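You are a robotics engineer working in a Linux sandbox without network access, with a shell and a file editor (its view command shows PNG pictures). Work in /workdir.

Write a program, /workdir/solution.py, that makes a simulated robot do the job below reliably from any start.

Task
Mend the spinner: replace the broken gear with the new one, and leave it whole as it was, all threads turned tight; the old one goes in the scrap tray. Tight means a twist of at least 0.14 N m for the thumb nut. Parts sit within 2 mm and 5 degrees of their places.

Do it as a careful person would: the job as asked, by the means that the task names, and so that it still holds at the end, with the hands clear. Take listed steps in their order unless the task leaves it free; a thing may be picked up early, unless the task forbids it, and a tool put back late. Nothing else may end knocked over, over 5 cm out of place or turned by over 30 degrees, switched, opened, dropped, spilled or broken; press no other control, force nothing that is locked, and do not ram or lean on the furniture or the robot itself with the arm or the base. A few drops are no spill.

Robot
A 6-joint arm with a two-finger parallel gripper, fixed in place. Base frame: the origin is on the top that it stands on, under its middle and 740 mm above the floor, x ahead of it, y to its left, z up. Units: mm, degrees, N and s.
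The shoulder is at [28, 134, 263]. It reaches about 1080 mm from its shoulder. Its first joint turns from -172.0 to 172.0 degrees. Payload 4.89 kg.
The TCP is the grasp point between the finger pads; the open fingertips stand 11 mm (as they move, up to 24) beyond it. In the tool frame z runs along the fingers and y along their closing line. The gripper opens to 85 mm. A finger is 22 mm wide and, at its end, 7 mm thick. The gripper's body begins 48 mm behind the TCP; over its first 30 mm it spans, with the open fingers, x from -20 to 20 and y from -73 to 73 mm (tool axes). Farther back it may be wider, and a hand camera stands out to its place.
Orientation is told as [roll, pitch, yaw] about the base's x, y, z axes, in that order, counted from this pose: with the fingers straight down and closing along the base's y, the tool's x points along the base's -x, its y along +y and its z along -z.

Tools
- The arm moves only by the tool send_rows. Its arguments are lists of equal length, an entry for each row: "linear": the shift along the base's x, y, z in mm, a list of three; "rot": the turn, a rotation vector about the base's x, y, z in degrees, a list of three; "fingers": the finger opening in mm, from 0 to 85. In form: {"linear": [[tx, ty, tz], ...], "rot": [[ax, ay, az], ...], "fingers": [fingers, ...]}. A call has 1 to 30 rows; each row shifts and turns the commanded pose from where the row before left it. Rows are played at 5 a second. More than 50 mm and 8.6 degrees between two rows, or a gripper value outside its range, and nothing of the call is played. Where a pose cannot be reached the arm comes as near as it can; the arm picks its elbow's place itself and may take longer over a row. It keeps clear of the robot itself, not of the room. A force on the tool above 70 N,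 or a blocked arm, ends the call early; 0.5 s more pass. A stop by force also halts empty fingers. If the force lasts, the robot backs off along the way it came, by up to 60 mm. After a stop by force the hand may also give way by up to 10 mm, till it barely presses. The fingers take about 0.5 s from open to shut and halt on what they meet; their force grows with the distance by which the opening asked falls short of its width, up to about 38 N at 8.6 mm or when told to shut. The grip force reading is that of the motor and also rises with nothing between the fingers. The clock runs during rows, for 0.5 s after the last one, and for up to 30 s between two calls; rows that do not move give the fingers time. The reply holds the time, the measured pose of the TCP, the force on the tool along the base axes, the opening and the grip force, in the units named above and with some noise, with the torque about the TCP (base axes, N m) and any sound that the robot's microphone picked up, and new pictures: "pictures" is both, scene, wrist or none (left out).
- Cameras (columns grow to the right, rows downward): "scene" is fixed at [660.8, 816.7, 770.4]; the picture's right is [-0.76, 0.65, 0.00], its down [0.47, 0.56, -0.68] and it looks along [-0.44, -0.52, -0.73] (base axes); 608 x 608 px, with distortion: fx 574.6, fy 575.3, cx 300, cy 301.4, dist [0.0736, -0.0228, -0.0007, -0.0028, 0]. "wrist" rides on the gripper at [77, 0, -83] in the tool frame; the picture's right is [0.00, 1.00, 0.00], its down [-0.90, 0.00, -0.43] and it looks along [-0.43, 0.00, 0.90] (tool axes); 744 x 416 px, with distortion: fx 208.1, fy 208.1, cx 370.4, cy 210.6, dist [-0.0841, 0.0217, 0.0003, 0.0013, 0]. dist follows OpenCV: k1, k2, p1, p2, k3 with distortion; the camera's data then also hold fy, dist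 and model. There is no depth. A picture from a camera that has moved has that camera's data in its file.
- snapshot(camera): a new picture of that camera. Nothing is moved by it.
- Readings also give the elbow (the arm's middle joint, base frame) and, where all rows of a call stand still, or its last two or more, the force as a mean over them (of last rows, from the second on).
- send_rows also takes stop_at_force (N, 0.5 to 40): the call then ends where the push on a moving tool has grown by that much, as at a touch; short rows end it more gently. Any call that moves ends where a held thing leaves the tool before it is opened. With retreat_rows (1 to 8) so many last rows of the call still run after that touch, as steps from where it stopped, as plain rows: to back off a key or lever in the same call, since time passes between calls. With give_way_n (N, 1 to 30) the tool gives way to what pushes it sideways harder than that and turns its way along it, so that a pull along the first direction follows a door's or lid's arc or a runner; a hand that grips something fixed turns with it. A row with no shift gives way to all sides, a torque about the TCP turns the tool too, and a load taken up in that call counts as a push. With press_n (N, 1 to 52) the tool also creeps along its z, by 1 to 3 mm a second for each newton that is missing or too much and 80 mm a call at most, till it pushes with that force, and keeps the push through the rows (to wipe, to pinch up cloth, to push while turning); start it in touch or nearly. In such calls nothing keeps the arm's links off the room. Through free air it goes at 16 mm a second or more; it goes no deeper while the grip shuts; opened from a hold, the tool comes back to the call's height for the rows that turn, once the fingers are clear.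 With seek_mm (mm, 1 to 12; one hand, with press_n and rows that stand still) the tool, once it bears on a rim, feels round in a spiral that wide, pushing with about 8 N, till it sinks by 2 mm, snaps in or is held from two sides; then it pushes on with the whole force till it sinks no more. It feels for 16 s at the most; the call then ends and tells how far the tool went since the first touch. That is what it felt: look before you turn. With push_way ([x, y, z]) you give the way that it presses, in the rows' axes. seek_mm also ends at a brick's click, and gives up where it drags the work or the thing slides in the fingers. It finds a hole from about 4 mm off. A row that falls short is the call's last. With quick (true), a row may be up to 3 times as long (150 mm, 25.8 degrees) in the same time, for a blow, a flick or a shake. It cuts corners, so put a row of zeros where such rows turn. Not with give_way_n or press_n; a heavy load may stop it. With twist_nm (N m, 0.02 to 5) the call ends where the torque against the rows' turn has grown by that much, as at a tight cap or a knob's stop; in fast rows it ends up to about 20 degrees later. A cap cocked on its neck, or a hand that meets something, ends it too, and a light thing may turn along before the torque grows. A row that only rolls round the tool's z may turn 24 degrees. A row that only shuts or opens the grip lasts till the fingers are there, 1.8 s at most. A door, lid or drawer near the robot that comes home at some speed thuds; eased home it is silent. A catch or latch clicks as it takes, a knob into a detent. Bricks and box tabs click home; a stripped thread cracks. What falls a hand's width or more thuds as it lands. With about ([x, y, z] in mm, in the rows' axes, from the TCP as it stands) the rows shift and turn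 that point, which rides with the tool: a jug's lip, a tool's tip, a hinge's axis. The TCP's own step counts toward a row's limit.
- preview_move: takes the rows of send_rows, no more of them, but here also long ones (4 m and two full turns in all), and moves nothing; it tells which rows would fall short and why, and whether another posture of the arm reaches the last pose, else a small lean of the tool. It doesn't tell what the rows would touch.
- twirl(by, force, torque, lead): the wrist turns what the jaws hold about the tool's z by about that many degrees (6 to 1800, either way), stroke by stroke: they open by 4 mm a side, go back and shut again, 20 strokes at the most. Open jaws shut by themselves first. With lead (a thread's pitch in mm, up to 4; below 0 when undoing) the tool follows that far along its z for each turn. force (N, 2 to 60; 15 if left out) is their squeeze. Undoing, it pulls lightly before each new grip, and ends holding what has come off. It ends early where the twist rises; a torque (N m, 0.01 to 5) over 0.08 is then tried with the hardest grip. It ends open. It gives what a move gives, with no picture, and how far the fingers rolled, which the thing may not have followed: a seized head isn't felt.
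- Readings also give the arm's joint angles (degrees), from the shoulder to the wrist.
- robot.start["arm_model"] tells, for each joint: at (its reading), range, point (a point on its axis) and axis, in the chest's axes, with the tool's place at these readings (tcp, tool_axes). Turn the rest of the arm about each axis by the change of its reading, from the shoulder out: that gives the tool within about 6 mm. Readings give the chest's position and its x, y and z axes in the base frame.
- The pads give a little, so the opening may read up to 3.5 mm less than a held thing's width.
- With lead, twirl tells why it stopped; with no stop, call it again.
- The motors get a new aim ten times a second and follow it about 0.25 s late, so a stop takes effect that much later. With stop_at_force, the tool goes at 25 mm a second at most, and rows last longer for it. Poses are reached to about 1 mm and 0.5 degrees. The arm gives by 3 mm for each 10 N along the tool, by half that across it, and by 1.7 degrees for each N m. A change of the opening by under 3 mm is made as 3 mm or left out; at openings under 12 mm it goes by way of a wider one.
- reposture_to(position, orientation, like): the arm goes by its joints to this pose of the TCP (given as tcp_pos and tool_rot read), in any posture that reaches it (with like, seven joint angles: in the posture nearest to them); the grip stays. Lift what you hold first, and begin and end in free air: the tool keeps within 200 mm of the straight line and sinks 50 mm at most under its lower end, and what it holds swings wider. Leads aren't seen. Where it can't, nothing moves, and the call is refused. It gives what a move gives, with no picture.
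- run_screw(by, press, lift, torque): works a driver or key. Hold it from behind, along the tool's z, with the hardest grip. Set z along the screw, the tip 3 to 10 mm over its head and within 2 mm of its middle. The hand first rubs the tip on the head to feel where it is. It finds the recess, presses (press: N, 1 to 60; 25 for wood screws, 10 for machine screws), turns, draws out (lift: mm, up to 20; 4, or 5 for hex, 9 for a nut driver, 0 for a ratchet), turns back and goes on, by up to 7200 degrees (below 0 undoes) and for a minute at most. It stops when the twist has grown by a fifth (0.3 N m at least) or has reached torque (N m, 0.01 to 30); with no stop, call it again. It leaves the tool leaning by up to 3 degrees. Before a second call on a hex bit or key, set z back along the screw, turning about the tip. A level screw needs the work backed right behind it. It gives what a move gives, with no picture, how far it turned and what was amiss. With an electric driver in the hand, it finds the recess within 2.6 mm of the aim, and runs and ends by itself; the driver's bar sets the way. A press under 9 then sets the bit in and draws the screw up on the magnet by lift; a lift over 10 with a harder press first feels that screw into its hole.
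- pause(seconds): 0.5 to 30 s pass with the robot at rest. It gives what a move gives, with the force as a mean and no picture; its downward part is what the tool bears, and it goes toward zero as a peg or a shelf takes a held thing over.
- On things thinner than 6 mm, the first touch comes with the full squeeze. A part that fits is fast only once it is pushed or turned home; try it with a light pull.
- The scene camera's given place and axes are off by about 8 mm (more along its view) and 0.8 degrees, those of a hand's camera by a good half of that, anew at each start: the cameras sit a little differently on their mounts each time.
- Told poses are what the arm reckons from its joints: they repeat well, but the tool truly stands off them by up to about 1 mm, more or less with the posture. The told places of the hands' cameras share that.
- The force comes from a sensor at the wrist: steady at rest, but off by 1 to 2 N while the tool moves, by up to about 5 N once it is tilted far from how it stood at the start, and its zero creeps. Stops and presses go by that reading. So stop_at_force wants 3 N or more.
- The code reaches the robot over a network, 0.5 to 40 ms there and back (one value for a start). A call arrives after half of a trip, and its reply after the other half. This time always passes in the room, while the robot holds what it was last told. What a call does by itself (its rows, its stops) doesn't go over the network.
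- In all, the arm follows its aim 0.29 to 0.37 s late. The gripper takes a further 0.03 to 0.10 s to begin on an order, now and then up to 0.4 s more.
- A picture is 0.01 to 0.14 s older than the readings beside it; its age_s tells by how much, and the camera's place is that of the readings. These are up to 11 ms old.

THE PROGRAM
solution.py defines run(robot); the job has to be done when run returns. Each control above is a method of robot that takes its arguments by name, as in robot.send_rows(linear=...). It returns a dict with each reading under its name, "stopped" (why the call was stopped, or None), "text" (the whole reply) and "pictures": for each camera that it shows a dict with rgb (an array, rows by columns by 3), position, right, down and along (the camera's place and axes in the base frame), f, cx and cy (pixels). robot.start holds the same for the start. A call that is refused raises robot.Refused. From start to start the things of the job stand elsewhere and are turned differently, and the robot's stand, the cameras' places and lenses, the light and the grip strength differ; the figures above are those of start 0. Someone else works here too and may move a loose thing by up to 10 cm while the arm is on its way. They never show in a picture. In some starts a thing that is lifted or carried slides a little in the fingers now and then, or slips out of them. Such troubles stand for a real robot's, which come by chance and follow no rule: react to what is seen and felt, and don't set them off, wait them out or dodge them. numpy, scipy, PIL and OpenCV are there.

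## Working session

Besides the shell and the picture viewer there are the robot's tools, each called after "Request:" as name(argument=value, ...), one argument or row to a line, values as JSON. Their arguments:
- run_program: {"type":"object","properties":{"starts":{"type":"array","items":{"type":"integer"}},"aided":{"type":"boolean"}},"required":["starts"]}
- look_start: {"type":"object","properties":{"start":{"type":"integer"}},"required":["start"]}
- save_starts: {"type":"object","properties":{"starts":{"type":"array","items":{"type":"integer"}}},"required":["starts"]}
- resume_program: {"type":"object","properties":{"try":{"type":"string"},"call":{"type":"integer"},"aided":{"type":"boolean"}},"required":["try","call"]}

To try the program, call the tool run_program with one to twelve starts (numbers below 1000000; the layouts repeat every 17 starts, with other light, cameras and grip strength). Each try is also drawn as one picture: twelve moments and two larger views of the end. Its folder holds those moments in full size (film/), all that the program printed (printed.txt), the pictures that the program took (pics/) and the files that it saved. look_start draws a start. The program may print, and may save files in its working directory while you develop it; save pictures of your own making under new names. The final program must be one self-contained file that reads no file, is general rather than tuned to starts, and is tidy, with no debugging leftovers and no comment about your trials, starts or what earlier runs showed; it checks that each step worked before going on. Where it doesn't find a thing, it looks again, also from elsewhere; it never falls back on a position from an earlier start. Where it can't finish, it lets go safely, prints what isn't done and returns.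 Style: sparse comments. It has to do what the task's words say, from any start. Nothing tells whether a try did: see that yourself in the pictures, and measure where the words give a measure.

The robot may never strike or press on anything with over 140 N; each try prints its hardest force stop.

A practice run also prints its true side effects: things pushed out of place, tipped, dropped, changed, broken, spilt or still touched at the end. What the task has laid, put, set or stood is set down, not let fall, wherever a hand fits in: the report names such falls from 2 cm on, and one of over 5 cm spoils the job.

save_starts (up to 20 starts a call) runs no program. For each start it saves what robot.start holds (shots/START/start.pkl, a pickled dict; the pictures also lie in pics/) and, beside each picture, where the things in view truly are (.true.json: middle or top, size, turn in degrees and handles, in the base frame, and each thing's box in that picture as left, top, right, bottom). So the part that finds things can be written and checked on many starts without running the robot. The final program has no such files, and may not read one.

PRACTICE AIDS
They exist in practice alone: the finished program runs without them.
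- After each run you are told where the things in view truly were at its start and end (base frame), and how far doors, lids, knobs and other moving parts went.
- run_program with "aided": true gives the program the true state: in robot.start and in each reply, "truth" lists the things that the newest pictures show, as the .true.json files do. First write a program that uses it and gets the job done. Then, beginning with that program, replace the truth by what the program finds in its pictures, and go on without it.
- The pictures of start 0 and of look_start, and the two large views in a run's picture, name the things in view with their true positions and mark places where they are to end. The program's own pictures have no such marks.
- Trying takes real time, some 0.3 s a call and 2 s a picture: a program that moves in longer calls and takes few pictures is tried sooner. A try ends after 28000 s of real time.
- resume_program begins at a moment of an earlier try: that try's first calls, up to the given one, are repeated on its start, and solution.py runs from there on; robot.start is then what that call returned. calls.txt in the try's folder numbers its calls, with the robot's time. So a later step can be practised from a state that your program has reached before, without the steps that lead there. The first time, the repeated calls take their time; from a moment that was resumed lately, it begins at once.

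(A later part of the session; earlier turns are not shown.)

```bash
cd /workdir && ls && sed -n 1,420p src.py
```

```text
body.py
build.py
cal009.pkl
dev.py
devtail.py
exp.py
lp.py
mont.py
pics
runs
shots
solution.py
src.py
src_v1.py
src_v2.py
src_v3.py
start0
stress.py
t_cal.py
t_col.py
t_find.py
t_find2.py
t_geo.py
t_h.py
t_nut.py
tr.sh
v1.py
vis0.py
"""Mends the colour spinner: swaps its broken gear for the new one."""
from contextlib import suppress
from dataclasses import dataclass, field, replace
from itertools import product

import cv2
import numpy as np
from scipy.ndimage import distance_transform_edt, map_coordinates
from scipy.optimize import least_squares
from scipy.signal import fftconvolve
from scipy.spatial.transform import Rotation

# The spinner, in mm over the table.
AXLE_SPANS = np.array([0.0, 72.6, 127.2])
GEAR_SEAT, NUT_SEAT, THREAD_START, STUD_TOP, NUT_TOP = 14.0, 52.0, 58.0, 64.0, 66.0
BOARD, TRAY_FLOOR, TRAY_RIM = 12.0, 4.0, 30.0
TIGHT = 0.21
TRIES = 12

# The hand.
CAMERA_MOUNT = np.array([76.6, 0.0, -82.6])
FINGERTIP, PINCH, FINGER_HALF = 24.4, 13.0, 11.0
OPEN, SHUT = 40.0, 10.0
WRIST_RANGE = 160.0
TRAVEL, HIGH = 130.0, 340.0
TURNING_LEAN = 40.0
DOWN = np.diag([-1.0, 1.0, -1.0])


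class Trouble(Exception):
    """A step did not work."""


class Lost(Trouble):
    """The part has left the fingers."""


@dataclass
class Shape:
    height: float    # of the top, over the foot
    face: float      # of the wide face, over the foot
    middle: float    # of its outline, over the foot
    radius: float
    bore: float      # radius
    width: float     # between the fingers
    tips: float      # of the gripping fingertips, over the foot
    marks: int = 0   # teeth or colour sectors on the face

    @property
    def play(self):
        """How far it can slide in the fingers."""
        return self.height - self.tips

    @property
    def carry(self):
        """The height at which its foot clears the spinner."""
        return NUT_TOP + self.play


NUT = Shape(height=14, face=14, middle=12.5, radius=13, bore=3.3, width=25.3, tips=2.2)
BOSS = 4.0   # the narrow foot under a nut's head
GEAR = Shape(height=38, face=16, middle=13, radius=39, bore=4.8, width=20.6, tips=20.5, marks=24)
WHEEL = Shape(height=38, face=22, middle=22, radius=36, bore=4.8, width=20.6, tips=25, marks=12)


@dataclass
class Part:
    name: str
    shape: Shape
    colour: str
    xy: np.ndarray
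    foot: float = 0.0
    phase: float = 0.0
    astray: bool = False   # its height and tilt are unknown
    tilt: float = 0.0
    tilt_way: float = 0.0
    blocked: list = field(default_factory=list)   # yaws at which the fingers met something


@dataclass
class Grip:
    yaw: float = 0.0
    lean: float = 0.0
    shift: float = 0.0     # of the fingers, across their closing line

    def pose(self, part):
        lean = np.radians(abs(self.lean))
        z = part.foot + part.shape.tips + (FINGERTIP - PINCH) * np.cos(lean) + FINGER_HALF * np.sin(lean)
        return at(part.xy, z) + attitude(self.yaw, self.lean).apply([self.shift, 0, PINCH])


def unit(degrees):
    a = np.radians(degrees)
    return np.stack([np.cos(a), np.sin(a)], -1)


def bearing(xy):
    return np.degrees(np.arctan2(xy[1], xy[0]))


def wrap(angle, period=360.0):
    return (angle + period / 2) % period - period / 2


def at(xy, z):
    xy = np.asarray(xy, float)
    return np.concatenate([xy, np.broadcast_to(z, xy.shape[:-1])[..., None]], -1)


def apart(a, b):
    return np.linalg.norm(a - b, axis=-1)


def attitude(yaw, lean=0.0):
    return Rotation.from_euler('xyz', [0, lean, yaw], degrees=True)


# ---------------------------------------------------------------- pictures

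class View:
    """A picture and the pose of the camera that took it."""

    def __init__(self, reply, camera, correction=np.zeros(6)):
        self.data = data = reply['pictures'][camera]
        self.rgb = np.float32(data['rgb']) / 255
        self.told_axes = Rotation.from_matrix(np.column_stack([data['right'], data['down'], data['along']]))
        self.told_place = np.array(data['position'], float)
        if camera == 'wrist':
            turn = Rotation.from_euler('xyz', reply['tool_rot'], degrees=True)
            self.told_place = reply['tcp_pos'] + turn.apply(DOWN @ CAMERA_MOUNT)
        self.correct(correction)

    def correct(self, correction):
        self.place = self.told_place + self.told_axes.apply(correction[:3])
        self.axes = (self.told_axes * Rotation.from_rotvec(correction[3:], degrees=True)).as_matrix()

    def pixels(self, points):
        data = self.data
        q = (points - self.place) @ self.axes
        depth = np.maximum(q[..., 2], 1e-3)
        x, y = q[..., 0] / depth, q[..., 1] / depth
        k1, k2, p1, p2, k3 = data['dist']
        r2 = np.minimum(x * x + y * y, (1.2 * np.hypot(data['cx'], data['cy']) / data['f']) ** 2)
        gain = 1 + r2 * (k1 + r2 * (k2 + r2 * k3))
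        x, y = np.clip(x, -9, 9), np.clip(y, -9, 9)
        return np.stack([data['cx'] + data['f'] * (x * gain + 2 * p1 * x * y + p2 * (r2 + 2 * x * x)),
                         data['cy'] + data['fy'] * (y * gain + 2 * p2 * x * y + p1 * (r2 + 2 * y * y))], -1)

    def colours(self, points):
        uv = np.float32(self.pixels(points))
        return cv2.remap(self.rgb, uv[..., 0], uv[..., 1], cv2.INTER_LINEAR)

    def plan(self, centre, z, half, step):
        """The picture laid on the level z, and the place of each of its cells."""
        line = np.arange(-half, half + step / 2, step)
        xy = np.stack(np.meshgrid(line, line), -1) + centre
        return self.colours(at(xy, z)), xy

    def carry(self, xy, z, to_z):
        """Where the line of sight through a point meets another level."""
        return self.place[:2] + (xy - self.place[:2]) * (self.place[2] - to_z) / (self.place[2] - z)


def hsv(image):
    return np.moveaxis(cv2.cvtColor(image, cv2.COLOR_RGB2HSV), -1, 0)


def tinted(image, colour):
    low, high, least = {'blue': (198, 234, 0.38), 'orange': (11, 29, 0.62),
                        'red': (345, 371, 0.5), 'brass': (28, 66, 0.45)}[colour]
    hue, saturation, value = hsv(image)
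    return np.float32(((hue - low) % 360 < high - low) & (saturation > least) & (value > 0.1))


def chroma(image):
    return image / (image.sum(-1, keepdims=True) + 1e-3)


def ring_mean(image, step, inner, outer, turns=0):
    line = np.arange(-int(outer / step), int(outer / step) + 1) * step
    z = line[None] + 1j * line[:, None]
    ring = (abs(z) >= inner) & (abs(z) <= outer)
    kernel = ring / ring.sum()
    return fftconvolve(image, kernel * np.exp(1j * turns * np.angle(z)) if turns else kernel, 'same')


def best(score, xy, allowed=True):
    score = np.where(allowed, score, -np.inf)
    cell = np.unravel_index(np.argmax(score), score.shape)
    return xy[cell], score[cell]


def rainbow(image, step):
    """High at the middle of a disc round which the hue runs twice."""
    hue, saturation, value = hsv(image)
    even = np.interp(hue, [0, 24, 52, 130, 215, 275, 360], np.arange(7) * np.pi / 3)
    return abs(ring_mean(np.exp(1j * even) * (saturation > 0.38) * (value > 0.1), step, 14, 33, turns=2))


def find_spinner(view, centre, half):
    """The three axles, roughly, or None."""
    step = 2.5
    image, xy = view.plan(centre, 28, half, step)
    blue = tinted(image, 'blue')
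    crank = ring_mean(blue, step, 15, 48) - ring_mean(blue, step, 66, 80)
    cells = np.argwhere(crank > max(0.3, 0.6 * crank.max()))
    if not len(cells):
        return None
    ways = unit(np.arange(0, 360, 2.0))

    def along(score, span):
        spots = cells[:, None] + ways[None, :, ::-1] * span / step
        return map_coordinates(score, np.moveaxis(spots, -1, 0), order=1)

    # The leaflet's drawings have an orange gear in the middle; the real one is white.
    drawn = along(ring_mean(tinted(image, 'orange'), step, 0, 22), AXLE_SPANS[1])
    score = crank[tuple(cells.T)][:, None] * along(rainbow(image, step), AXLE_SPANS[2]) * (1 - 2 * drawn)
    cell, way = np.unravel_index(np.argmax(score), score.shape)
    dbg('spinner', score.max(), xy[tuple(cells[cell])], bearing(ways[way]))  #D
    if score.max() < 0.1:
        return None
    return xy[tuple(cells[cell])] + np.outer(AXLE_SPANS, ways[way])


def find_hole(view, near, z, radius, reach, stud=False):
    """The middle and radius of a hole in a level face, or Nones. One with a stud in it is told by colour."""
    def shade(image):
        return image[..., 0] - image[..., 2] if stud else image[..., :2].mean(-1)

    step = 0.4
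    image, xy = view.plan(near, z, reach + 13, step)
    if stud:
        brass = tinted(image, 'brass')
        score = ring_mean(brass, step, 5, 12) - 0.5 * ring_mean(brass, step, 0, 2.5)
    else:
        light = np.log(shade(image) + 0.03)
        score = (ring_mean(light, step, radius + 1, radius + 4) - ring_mean(light, step, 0, radius - 1)
                 - 2 * abs(ring_mean(light, step, radius + 1, radius + 4, turns=1)))
    centre, _ = best(score, xy, apart(xy, near) <= reach)
    for _ in range(3):
        image, xy = view.plan(centre, z, radius + 4, 0.2)
        level, r = shade(image), apart(xy, centre)
        face = np.median(level[(r > radius + 1.5) & (r < radius + 4)])
        depth = face - np.percentile(level[r < radius - 1], 30)
        if face < 0.05 or depth < 0.25 * face:
            return None, None
        weight = np.clip(2.5 * (face - level) / depth - 0.75, 0, 1) * (r < radius + 2)
        centre = np.tensordot(weight, xy) / weight.sum()
    size = np.sqrt(weight.sum() * 0.04 / np.pi)
    filled = weight[r < radius - 1].mean()
    dbg('hole', centre, 'off', centre - near, 'size', size, 'fill', filled, 'contrast', depth / face, 'face', face)  #D
    good = abs(size - radius) < 0.9 and filled > 0.7 and apart(centre, near) < reach + 1
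    return (centre, size) if good else (None, None)


def marks(view, shape, xy, foot):
    """How the teeth or sectors of a part are turned, and how clearly they show at this place."""
    angles = np.arange(360.0)

    def ring(radii):
        return view.colours(at(xy + np.multiply.outer(radii, unit(angles)), foot + shape.face))

    if shape is WHEEL:
        band = ring(np.arange(22, 33.0)).mean(0)
        signal = apart(np.roll(band, 1, 0), np.roll(band, -1, 0))
    else:
        signal = -apart(ring(np.arange(34.5, 38)), np.median(ring(np.arange(26, 31.0)), (0, 1))).mean(0)
    wave = np.mean(signal * np.exp(1j * shape.marks * np.radians(angles)))
    return np.degrees(np.angle(wave)) / shape.marks, abs(wave)


def height_on_axle(view, shape, axle):
    """The height of the foot of a gear on its axle, from a slanting view."""
    feet = np.arange(GEAR_SEAT - 4, NUT_SEAT, 0.5)
    strength = [marks(view, shape, axle, foot)[1] for foot in feet]
    dbg('on axle', feet[np.argmax(strength)], max(strength))  #D
    return feet[np.argmax(strength)]


def find_tray(view, centre, half):
    """The tray's rim as a turned rectangle (middle, sides, angle), or None."""
    step = 2.0
    image, xy = view.plan(centre, TRAY_RIM, half, step)
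    red = cv2.morphologyEx(np.uint8(tinted(image, 'red')), cv2.MORPH_OPEN, np.ones((3, 3)))
    outlines, _ = cv2.findContours(red, cv2.RETR_EXTERNAL, cv2.CHAIN_APPROX_NONE)
    if not outlines:
        return None
    outline = max(outlines, key=cv2.contourArea)[:, 0]
    middle, sides, angle = cv2.minAreaRect(np.float32(xy[outline[:, 1], outline[:, 0]]))
    dbg('tray', np.array(middle), np.array(sides), angle)  #D
    return (np.array(middle), np.array(sides), angle) if min(sides) > 70 else None


def inside(tray, xy):
    """How far points lie inside the tray's rim."""
    middle, sides, angle = tray
    return np.min(sides / 2 - abs((xy - middle) @ unit([angle, angle + 90]).T), -1)


def calibrate(views, axles):
    """Fits the hand camera's mount and the axles to the nuts' holes. Gives both and the misfit in pixels."""
    guess = np.r_[np.zeros(6), axles.ravel()]
    for reach in (20, 6, 3):
        seen = []
        for view in views:
            for index, axle in enumerate(guess[6:].reshape(3, 2)):
                hole, _ = find_hole(view, axle, NUT_TOP, NUT.bore - 0.2, reach, stud=True)
                if hole is not None:
                    seen.append((view, index, view.pixels(at(hole, NUT_TOP))))
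        if len(seen) < 2 * len(views):
            return None, None, np.inf

        def misfit(x):
            for view in views:
                view.correct(x[:6])
            tops = at(x[6:].reshape(3, 2), NUT_TOP)
            spans = np.linalg.norm(np.diff(tops, axis=0), axis=1) - np.diff(AXLE_SPANS)
            return np.concatenate([view.pixels(tops[index]) - uv for view, index, uv in seen]
                                  + [x[:3] / 30, x[3:6] / 3, spans / 2])

        guess = least_squares(misfit, guess, loss='cauchy', f_scale=reach / 8).x
        error = np.percentile(abs(misfit(guess)), 80)
    dbg('calibration', guess, len(seen), 'err', error, 'max', abs(misfit(guess)).max())  #D
    return guess[:6], guess[6:].reshape(3, 2), error


# ---------------------------------------------------------------- the arm

class Arm:
    """Sends rows, and keeps track of the commanded pose that they start from."""

    def __init__(self, robot):
        self.robot, self.now = robot, robot.start
        self.aim, self.aim_turn = self.position, self.turn
        self.opening = 85.0

    @property
    def position(self):
        return np.array(self.now['tcp_pos'], float)

    @property
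    def turn(self):
        return Rotation.from_euler('xyz', self.now['tool_rot'], degrees=True)

    @property
    def wrist(self):
        return self.now['joint angles'][-1]

    @property
    def yaw(self):
        """The tool's yaw, counted on through whole turns."""
        rough = self.now['joint angles'][0] - self.wrist
        return rough + wrap(self.now['tool_rot'][2] - rough)

    @property
    def lean(self):
        pitch = self.now['tool_rot'][1]
        return pitch if abs(pitch) > 5 else 0.0

    @property
    def force(self):
        return np.array(self.now.get('mean force', self.now['force']), float)

    @property
    def twist(self):
        return self.now['wrist_torque'][2]

    @property
    def width(self):
        return self.now['gripper_width']

    def play(self, shifts=(), turns=None, still=2, **options):
        """Plays rows, then stands still. Tells why the call was stopped, if it was."""
        shifts = np.reshape(shifts, (-1, 3))
        turns = np.zeros_like(shifts) if turns is None else turns
        rest = np.zeros((still, 3))
        self.now = self.robot.send_rows(linear=np.vstack([shifts, rest]).tolist(),
                                        rot=np.vstack([turns, rest]).tolist(),
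                                        fingers=[self.opening] * (len(shifts) + still), **options)
        if self.now['stopped'] or 'press_n' in options:
            self.aim, self.aim_turn = self.position, self.turn
        else:
            self.aim = self.aim + shifts.sum(0)
            for turn in turns:
                self.aim_turn = Rotation.from_rotvec(turn, degrees=True) * self.aim_turn
        if 'left the tool' in (self.now['stopped'] or '') and self.opening == SHUT:
            raise Lost('a part slipped out')
        return self.now['stopped']

    def path(self, position, yaw, lean, shares):
        _, lean_now, yaw_now = self.aim_turn.as_euler('xyz', degrees=True)
        yaw_now = self.yaw + wrap(yaw_now - self.yaw)
        poses = [self.aim_turn] + [attitude(yaw_now + s * (yaw - yaw_now), lean_now + s * (lean - lean_now))
                                   for s in shares]
        turns = [(b * a.inv()).as_rotvec(degrees=True) for a, b in zip(poses, poses[1:])]
        return np.outer(np.diff(shares, prepend=0), position - self.aim), np.array(turns)

    def reaches(self, position, yaw, lean=0.0, sink=0.0):
        shifts, turns = self.path(position, yaw, lean, np.array([0.25, 0.5, 0.75, 1]))
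        reply = self.robot.preview_move(linear=shifts.tolist() + [[0, 0, -float(sink)]],
                                        rot=turns.tolist() + [[0, 0, 0]], fingers=[self.opening] * 5)
        return 'fall short' not in reply['text']

    def go(self, position, yaw=None, lean=None, pace=30.0, **options):
        """Moves through free air, easing in and out."""
        yaw = self.yaw if yaw is None else yaw
        lean = self.lean if lean is None else lean
        swing = np.hypot(yaw - self.yaw, lean - self.lean)
        count = int(np.ceil(1.5 * max(apart(position, self.aim) / pace, swing / 8, 0.1)))
        share = np.arange(1, count + 1) / count
        shifts, turns = self.path(position, yaw, lean, share ** 2 * (3 - 2 * share))
        for first in range(0, count, 28):
            rows = slice(first, first + 28)
            last = first + 28 >= count
            stopped = self.play(shifts[rows], turns[rows], 2 * last, **(options if last else {}))
            if stopped:
                raise Trouble('a move was stopped: ' + stopped)
        self.aim += 0.3 * (self.position - self.aim)
        self.aim_turn = Rotation.from_rotvec(0.3 * (self.turn * self.aim_turn.inv()).as_rotvec()) * self.aim_turn
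```

```bash
cd /workdir && sed -n 420,830p src.py
```

```text
    def rise(self, z, **options):
        self.go(at(self.aim[:2], z), pace=20, **options)

    def centre(self, xy, point):
        """Brings a point that rides with the tool over xy, as closely as the arm can settle."""
        for _ in range(4):
            miss = xy - (self.position + self.turn.apply(point))[:2]
            if np.hypot(*miss) < 0.45:
                return
            self.play([at(0.8 * miss, 0)])

    def sink(self, z, force=5.0, slow=6.0, **options):
        """Feels down to z, slowly over the last stretch. True if something was met."""
        drop = self.aim[2] - z
        slow = min(slow, drop)
        quick, gentle = min(int(np.ceil((drop - slow) / 5)), 12), int(np.clip(slow, 1, 14))
        steps = [(drop - slow) / max(quick, 1)] * quick + [slow / gentle] * gentle
        stopped = self.play(np.outer(steps, [0, 0, -1]), stop_at_force=force, **options)
        return bool(stopped) or self.position[2] > z + 1.8

    def roll(self, angle, pace=23.0, still=1, **options):
        count = int(np.clip(np.ceil(abs(angle) / pace), 1, 28))
        return self.play(np.zeros((count, 3)), np.tile([0, 0, angle / count], (count, 1)), still, **options)

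    def fingers(self, opening, **options):
        self.opening = opening
        self.play(still=3, **options)

    def release(self):
        """Opens, first easing off any push so that the hand does not sink."""
        pressing = self.position[2] - self.aim[2]
        if pressing > 0.8:
            self.play([[0, 0, min(pressing, 5)]], still=1)
        self.fingers(OPEN)


# ---------------------------------------------------------------- the job

class Job:
    def __init__(self, robot):
        self.robot, self.arm = robot, Arm(robot)
        self.correction = np.zeros(6)
        self.heading = 0.0
        self.axles = self.front = self.tray = self.spot = None
        self.table_colour = self.wood_saturation = None
        self.parts = []
        self.held = self.hold = self.hold_phase = None

    # ---- looking

    def wrist_view(self):
        if 'wrist' not in self.arm.now['pictures']:
            self.arm.play(still=1, pictures='wrist')
        return View(self.arm.now, 'wrist', self.correction)

    def scene_view(self):
        self.arm.rise(max(HIGH, self.arm.aim[2]), pictures='scene')
        return View(self.arm.now, 'scene')

    def travel(self, position, yaw=None, lean=0.0, **options):
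        """Goes up, across and down."""
        arm = self.arm
        clear, pace = (self.level(self.held.shape.carry), 20) if self.held else (TRAVEL, 45)
        yaw = self.heading if yaw is None else yaw
        if arm.aim[2] < clear - 4:
            arm.rise(clear)
        if position[2] < clear - 4:
            arm.go(at(position[:2], clear), yaw, lean, pace)
        arm.go(position, yaw, lean, pace, **options)

    def look(self, xy, z=TRAVEL, ahead=20.0, turns=(0, 45, -45, 90, -90)):
        """A view from above, with xy a little ahead of the point under the camera."""
        for share in (0, 0.15, 0.3, 0.6, 1):
            for yaw in self.heading + np.array(turns):
                position = at(xy + share * (self.axles[1] - xy) + (CAMERA_MOUNT[0] - ahead) * unit(yaw), z)
                if self.arm.reaches(position, yaw):
                    self.travel(position, yaw, pictures='wrist')
                    return self.wrist_view()
        raise Trouble('a place cannot be looked at')

    def bare(self, image):
        table = self.table_colour
        return (apart(chroma(image), chroma(table)) < 0.04) & (image.sum(-1) > 0.35 * table.sum())

    def mask(self, image, part):
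        hue, saturation, value = hsv(image)
        if part.colour == 'white':
            return np.float32((saturation < 0.35) & (value > 0.25) & ~self.bare(image))
        if part.colour == 'brass':
            glare = (value > 0.95) & (hue > 42) & (hue < 66) & (saturation > 0.3)
            return np.float32(glare | (hue > 28) & (hue < 51) & (saturation > self.wood_saturation + 0.13))
        return tinted(image, part.colour)

    def likeness(self, view, part, near, z, reach):
        """How well each place on the level z fits the middle of a part."""
        step, radius = (1.0 if reach < 200 else 2.0), 0.93 * part.shape.radius
        image, xy = view.plan(near, z, reach + radius + 20, step)
        if part.shape is WHEEL:
            score = rainbow(image, step)
        else:
            mask = self.mask(image, part)
            score = ring_mean(mask, step, part.shape.bore, radius) - ring_mean(mask, step, radius, radius + 9)
        # Unlike the drawings on the leaflet, a real part lies on the table, in the tray or on the spinner.
        ground = ring_mean(self.bare(image) + tinted(image, 'red'), step, radius + 3, radius + 18)
        allowed = (apart(xy, near) <= reach) & ((ground > 0.25) | (apart(xy[..., None, :], self.axles).min(-1) < 85))
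        if part.shape is NUT:
            others = [(p.xy, p.foot + NUT.face) for p in self.parts if p.shape is NUT and p is not part]
            for other, height in others + [(self.axles[0], NUT_TOP)]:
                allowed &= apart(xy, view.carry(other, height, z)) > 16
        return np.where(allowed, score, -1), xy

    def search(self, view, part, near, reach):
        found, score = best(*self.likeness(view, part, near, part.shape.face, reach))
        dbg('search', part.name, found, score)  #D
        return found if score > (0.45 if part.shape is NUT else 0.35) else None

    def locate(self, part):
        """Finds a loose part: where it was last, then around there, then anywhere. Gives a view from above it."""
        def clues():
            yield part.xy
            yield self.search(self.look(part.xy, 230, 40), part, part.xy, 180)
            for way in (180, 90, 270, 0):
                spot = self.axles[1] + 40 * self.front + 170 * unit(self.heading + way)
                yield self.search(self.look(spot, HIGH), part, spot, 340)
            for axle in self.axles:
                yield self.search(self.look(axle), part, axle, 130)

        for near in clues():
            for _ in range(3 if near is not None else 0):
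                view = self.look(near)
                found = self.search(view, part, near, 130)
                if found is None:
                    break
                if apart(found, near) < 15:
                    part.xy = found
                    return view
                near = found
        raise Trouble('the %s was not found' % part.name)

    def measure(self, part):
        """Finds out how high and how tilted a part lies. Gives a view from above it."""
        shape = part.shape
        above = self.locate(part)
        views = [above] + [self.look(part.xy, 145, 85, turns) for turns in ((55, 25, 0), (-55, -25, 0))]
        fits = []
        for z in np.arange(0, 76, 1.5):
            maps = [self.likeness(view, part, above.carry(part.xy, shape.face, z), z, 12) for view in views]
            xy, score = best(sum(m[0] for m in maps), maps[0][1])
            fits.append((score, z, *xy))
        score, z, *xy = max(fits)
        part.xy, part.foot, part.tilt, part.astray = np.array(xy), z - shape.middle, 0.0, False
        axle = min(self.axles[1:], key=lambda a: apart(a, part.xy))
        if apart(axle, part.xy) < 5:
            part.xy = axle
            part.foot = THREAD_START if shape is NUT else height_on_axle(views[1], shape, axle)
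        elif shape is NUT:
            self.nut_tilt(part, above, z)
        else:
            hub = shape.height - shape.middle
            hole, _ = find_hole(above, part.xy, z + hub, shape.bore, 18)
            if hole is not None:
                tilt = np.arcsin(min(apart(hole, part.xy) / hub, 1))
                part.tilt, part.tilt_way = np.degrees(tilt), bearing(hole - part.xy)
                part.xy, part.foot = hole, part.foot - hub * (1 - np.cos(tilt))
        dbg('measured', part.name, part.xy, 'foot', part.foot, 'tilt', part.tilt, part.tilt_way, 'score', score)  #D
        part.foot = part.foot if part.foot > 4 else 0.0
        part.tilt = part.tilt if part.tilt > 8 else 0.0
        return above

    def nut_tilt(self, nut, above, z):
        """Upside down, a nut shows the wider end of its hole; on its side, its outline is a T."""
        image, cells = above.plan(nut.xy, z, 17, 0.5)
        outline = cells[(self.mask(image, nut) > 0) & (apart(cells, nut.xy) < 17)]
        sizes, ways = np.linalg.eigh(np.cov(outline.T)) if len(outline) > 100 else (np.ones(2), None)
        hole, size = find_hole(above, nut.xy, z + 3, NUT.bore, 4)
        if hole is not None and size > NUT.bore:
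            nut.tilt, nut.foot = 180.0, nut.foot + BOSS
        elif hole is None and sizes[1] > 1.6 * sizes[0]:
            along, across = ((outline - outline.mean(0)) @ ways).T
            top = ways[:, 0] * np.sign(np.mean(along * across ** 2))
            dbg('side', sizes, np.mean(along * across ** 2))  #D
            nut.xy, nut.tilt, nut.tilt_way = outline.mean(0) + 1.4 * top, 90.0, bearing(top)
        elif hole is None:
            nut.tilt = 30.0

    def bore(self, part, reach, near=None):
        near = at(part.xy, part.foot + part.shape.height) if near is None else near
        return find_hole(self.wrist_view(), near[:2], near[2], part.shape.bore, reach)

    def spot_spinner(self):
        arm = self.arm
        axles = find_spinner(View(arm.now, 'scene'), np.zeros(2), 950)
        arm.rise(max(HIGH, arm.aim[2]))
        home = bearing(arm.position)
        for swing in (0, 40, 80, 40, 0, -40, -80, -120):
            spot = at(560 * unit(home + swing), HIGH)
            if axles is None and arm.reaches(spot, home + swing):
                arm.go(spot, home + swing, 0, 45, pictures='both')
                axles = find_spinner(self.wrist_view(), spot[:2], 450)
                if axles is None:
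                    axles = find_spinner(View(arm.now, 'scene'), np.zeros(2), 950)
        if axles is None:
            raise Trouble('the spinner was not found')
        return axles

    def survey(self):
        """Finds the spinner and what lies round it, and calibrates the hand camera on its nuts."""
        self.axles = self.spot_spinner()
        views = []
        for z, ahead in ((HIGH, 90), (190, 30)):
            outward = bearing(self.axles[1])
            self.heading = outward + wrap(bearing(self.axles[2] - self.axles[0]) - outward, 180)
            views.append(self.look(self.axles[1], z, ahead))
            self.axles = find_spinner(views[-1], self.axles[1], 260)
            if self.axles is None:
                raise Trouble('the spinner does not show from above')
        overview = views.pop(0)
        for higher in (0, 12):
            for axle, turn, back, z in ((1, 90, 70, 125), (2, 90, 0, 104), (2, 0, 0, 104), (1, 0, 0, 104),
                                        (1, -90, 0, 104), (1, -90, 60, 125)):
                yaw = self.heading + turn
                self.arm.go(at(self.axles[axle] + back * unit(yaw), z + higher), yaw, 0, pictures='wrist')
                views.append(self.wrist_view())
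            correction, axles, error = calibrate(views, self.axles)
            if error < 0.5:
                break
        else:
            raise Trouble('the nuts could not be measured')
        self.correction, self.axles = correction, axles
        overview.correct(correction)
        way = bearing(axles[2] - axles[0])
        self.heading += wrap(way - self.heading, 180)
        self.front = unit(way - 90)

        image, xy = overview.plan(axles[1], BOARD, 160, 2.0)
        across, along = abs((xy - axles[1]) @ self.front), (xy - axles[1]) @ unit(way)
        self.table_colour = np.median(image[(abs(across - 115) < 35) & (image.sum(-1) > 0.1)], 0)
        self.wood_saturation = np.median(hsv(image)[1][(abs(across - 52) < 8) & (abs(along - 50) < 50)])
        dbg('colours', self.table_colour, self.wood_saturation)  #D

        spot = axles[0] + 70 * self.front - 130 * unit(way)
        view = self.look(spot, 260, 10)
        self.tray = find_tray(view, spot, 300) or (spot, None, None)
        new = Part('new gear', GEAR, 'orange', spot)
        found = self.search(view, new, spot, 300)
        new.xy = spot if found is None else found
        self.parts = [Part('wheel nut', NUT, 'brass', axles[2], NUT_SEAT),
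                      Part('gear nut', NUT, 'brass', axles[1], NUT_SEAT),
                      Part('colour wheel', WHEEL, 'rainbow', axles[2], GEAR_SEAT),
                      Part('broken gear', GEAR, 'white', axles[1], GEAR_SEAT), new]
        for part in self.parts[2:4]:
            part.phase = marks(views[1], part.shape, part.xy, part.foot)[0]

    def look_at_tray(self):
        def views():
            for z in (200, 200, HIGH):
                yield self.look(self.tray[0], z, 0), 260
            yield self.scene_view(), 700
            for z in (HIGH, 200, 200):
                yield self.look(self.tray[0], z, 0), 400

        for view, half in views():
            tray = find_tray(view, self.tray[0], half)
            if tray is not None:
                self.tray = tray
                if abs(tray[1].sum() - 250) < 14 and apart(view.place[:2], tray[0]) < 70:
                    return view
        raise Trouble('the tray was not found')

    def find_spot(self, shape, sides=None, offsets=None, leans=(0,)):
        """Chooses a bare place on the table: for a nut behind the spinner, far from the edges, if there is room."""
        sides = sides or ((-112, 125) if shape is NUT else (125, -125))
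        for side, offset in product(sides, offsets or (-70, 0, 70, -140, 140, -210)):
            wish = self.axles[1] + side * self.front + offset * unit(self.heading)
            if any(apart(wish, p.xy) < p.shape.radius + 10 for p in self.parts if p is not self.held):
                continue
            image, xy = self.look(wish, 160).plan(wish, 0, 130, 2.0)
            room = 2.0 * distance_transform_edt(cv2.medianBlur(np.uint8(self.bare(image)), 5))
            spot, score = best(-apart(xy, wish), xy, room >= shape.radius + (29 if shape is NUT else 15))
            dbg('spot', spot, score, room.max())  #D
            if score > -40 and all(self.arm.reaches(at(spot, TRAVEL), self.heading, lean, 100) for lean in leans):
                self.spot = spot
                return
        raise Trouble('there is no room on the table')

    # ---- holding

    def finger_room(self, part, view, grips):
        """For each grip, how far the open fingers stay from what is near a part, up to a margin that is enough."""
        corners = np.array([[part.xy + (x + grip.shift) * unit(grip.yaw) + y * unit(grip.yaw + 90)
                             for x in (-FINGER_HALF, 0, FINGER_HALF) for y in (-34, -20, 20, 34)] for grip in grips])
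        things = [(self.axles[0], 57, 30), (self.axles[0], 33, NUT_TOP)] + [(a, 5, STUD_TOP) for a in self.axles]
        for other in self.parts:
            if other is not part:
                things += [(other.xy, other.shape.radius, other.foot + other.shape.face),
                           (other.xy, 11, other.foot + other.shape.height)]
        rooms = [apart(corners, xy) - radius for xy, radius, top in things if top > part.foot + part.shape.tips]
        if part.shape is NUT and not part.foot:
            image, xy = view.plan(part.xy, 6, 60, 1.0)
            free = cv2.medianBlur(np.uint8(self.bare(image) | (apart(xy, part.xy) < 17)), 5)
            room = distance_transform_edt(free) - distance_transform_edt(1 - free)
            rooms.append(map_coordinates(room, np.moveaxis(corners - xy[0, 0], -1, 0)[::-1], order=1))
        return np.minimum(np.min(rooms, (0, 2)), 5)

    def stance(self, part, view):
        """A grip with room for the fingers, at the least lean with which the arm reaches a part."""
        yaws = self.heading + np.arange(-110, 111, 10)
        if (part.xy - self.axles[1]) @ self.front < -60:
            # The camera is kept away from the leaflet.
            yaws = yaws[unit(yaws) @ self.front < 0.1]
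        wanted = part.tilt_way if 0 < part.tilt < 180 else self.heading
        grips = [Grip(yaw, 0, shift) for shift in (0, 5, -5) for yaw in yaws
                 if all(abs(wrap(yaw - other, 180)) > 5 for other in part.blocked[-4:])]
        rooms = self.finger_room(part, view, grips)
        costs = [abs(grip.shift) / 3 + abs(wrap(grip.yaw - wanted, 180)) / 60 + abs(grip.yaw - self.heading) / 900
                 for grip in grips] - rooms
        order = np.argsort(costs)
        for lean in (0, 14, -14, 22, -22, 30, -30):
            for index in order[:30]:
                grip = replace(grips[index], lean=lean)
                pose = grip.pose(part)
                if self.arm.reaches(at(pose[:2], TRAVEL), grip.yaw, lean, TRAVEL - pose[2]):
                    dbg('stance', grip, 'room', rooms[index])  #D
                    return grip
        raise Trouble('the %s is out of reach' % part.name)

    def shut_on(self, part, **options):
        self.arm.fingers(SHUT, **options)
        return abs(self.arm.width - part.shape.width) < 2.5

    def note_hold(self, part):
        """Remembers where the middle of the held part's top is, in the hand."""
        arm = self.arm
        self.held = part
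        self.hold = arm.turn.inv().apply(at(part.xy, part.foot + part.shape.height) - arm.position)
        self.hold_phase = part.phase - arm.yaw
        part.blocked = []
        dbg('hold', part.name, self.hold)  #D

    def top(self):
        return self.arm.position + self.arm.turn.apply(self.hold)

    def foot(self):
        return self.top()[2] - self.held.shape.height

    def level(self, foot):
        """The TCP height that brings the held part's foot to this level."""
        return foot + self.arm.position[2] - self.foot()

    def still_held(self):
        if self.arm.width < SHUT + 2.5:
            raise Lost('the %s slipped out' % self.held.name)

    def check_hold(self):
        self.still_held()
        hole, _ = self.bore(self.held, 3, self.top())
        if hole is None or apart(hole, self.top()[:2]) > 1:
            raise Trouble('the %s slid in the fingers' % self.held.name)

    def on_axle(self, part):
        return not part.astray and apart(self.axles, part.xy).min() < 1

    def miss(self, part):
        part.astray = True
        raise Trouble('the %s could not be gripped' % part.name)

    def take(self, part, view, grip):
        """Grips a part that stands on the table, checking on the way down that it is still there."""
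        arm, shape = self.arm, part.shape
        over = grip.pose(part) + [0, 0, shape.play + 10]
        self.travel(over + [0, 0, 20], grip.yaw)
        met = arm.sink(over[2], slow=2, pictures='wrist')
        hole, size = self.bore(part, 5)
        if met or hole is None:
            self.miss(part)
        part.xy = hole
        if shape is NUT and size > NUT.bore + 0.15:
            part.tilt = 180.0
            raise Trouble('the %s is upside down' % part.name)
        if shape.marks:
            part.phase = marks(view, shape, hole, part.foot)[0]
        if apart(arm.position[:2], hole) > 0.8:
            arm.go(at(hole, arm.aim[2]))
        if arm.sink(grip.pose(part)[2], slow=2, pictures='wrist'):
            part.blocked.append(grip.yaw)
            self.miss(part)
        if self.bore(part, 2)[0] is None or not self.shut_on(part, pictures='wrist'):
            self.miss(part)
        hole, _ = self.bore(part, 2)
        if hole is None:
            self.miss(part)
        part.xy = self.spot = hole
        self.note_hold(part)

    def shift(self, part, grip):
        """Moves a part that lies awkwardly to the chosen spot."""
        arm, pose = self.arm, grip.pose(part)
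        self.travel(at(pose[:2], max(TRAVEL, pose[2] + 35)), grip.yaw, grip.lean)
        if arm.sink(pose[2], 4, slow=14):
            part.blocked.append(grip.yaw)
            if arm.position[2] - pose[2] > part.shape.play - 4:
                self.miss(part)
            arm.play([[0, 0, 1]])
        arm.fingers(SHUT)
        if arm.width < SHUT + 2.5:
            self.miss(part)
        self.note_hold(part)
        part.astray = True
        arm.go(at(arm.aim[:2], self.level(part.shape.carry)), pace=8)
        righting = 0 if part.shape is NUT else -min(part.tilt, 25) * np.cos(np.radians(grip.yaw - part.tilt_way))
```

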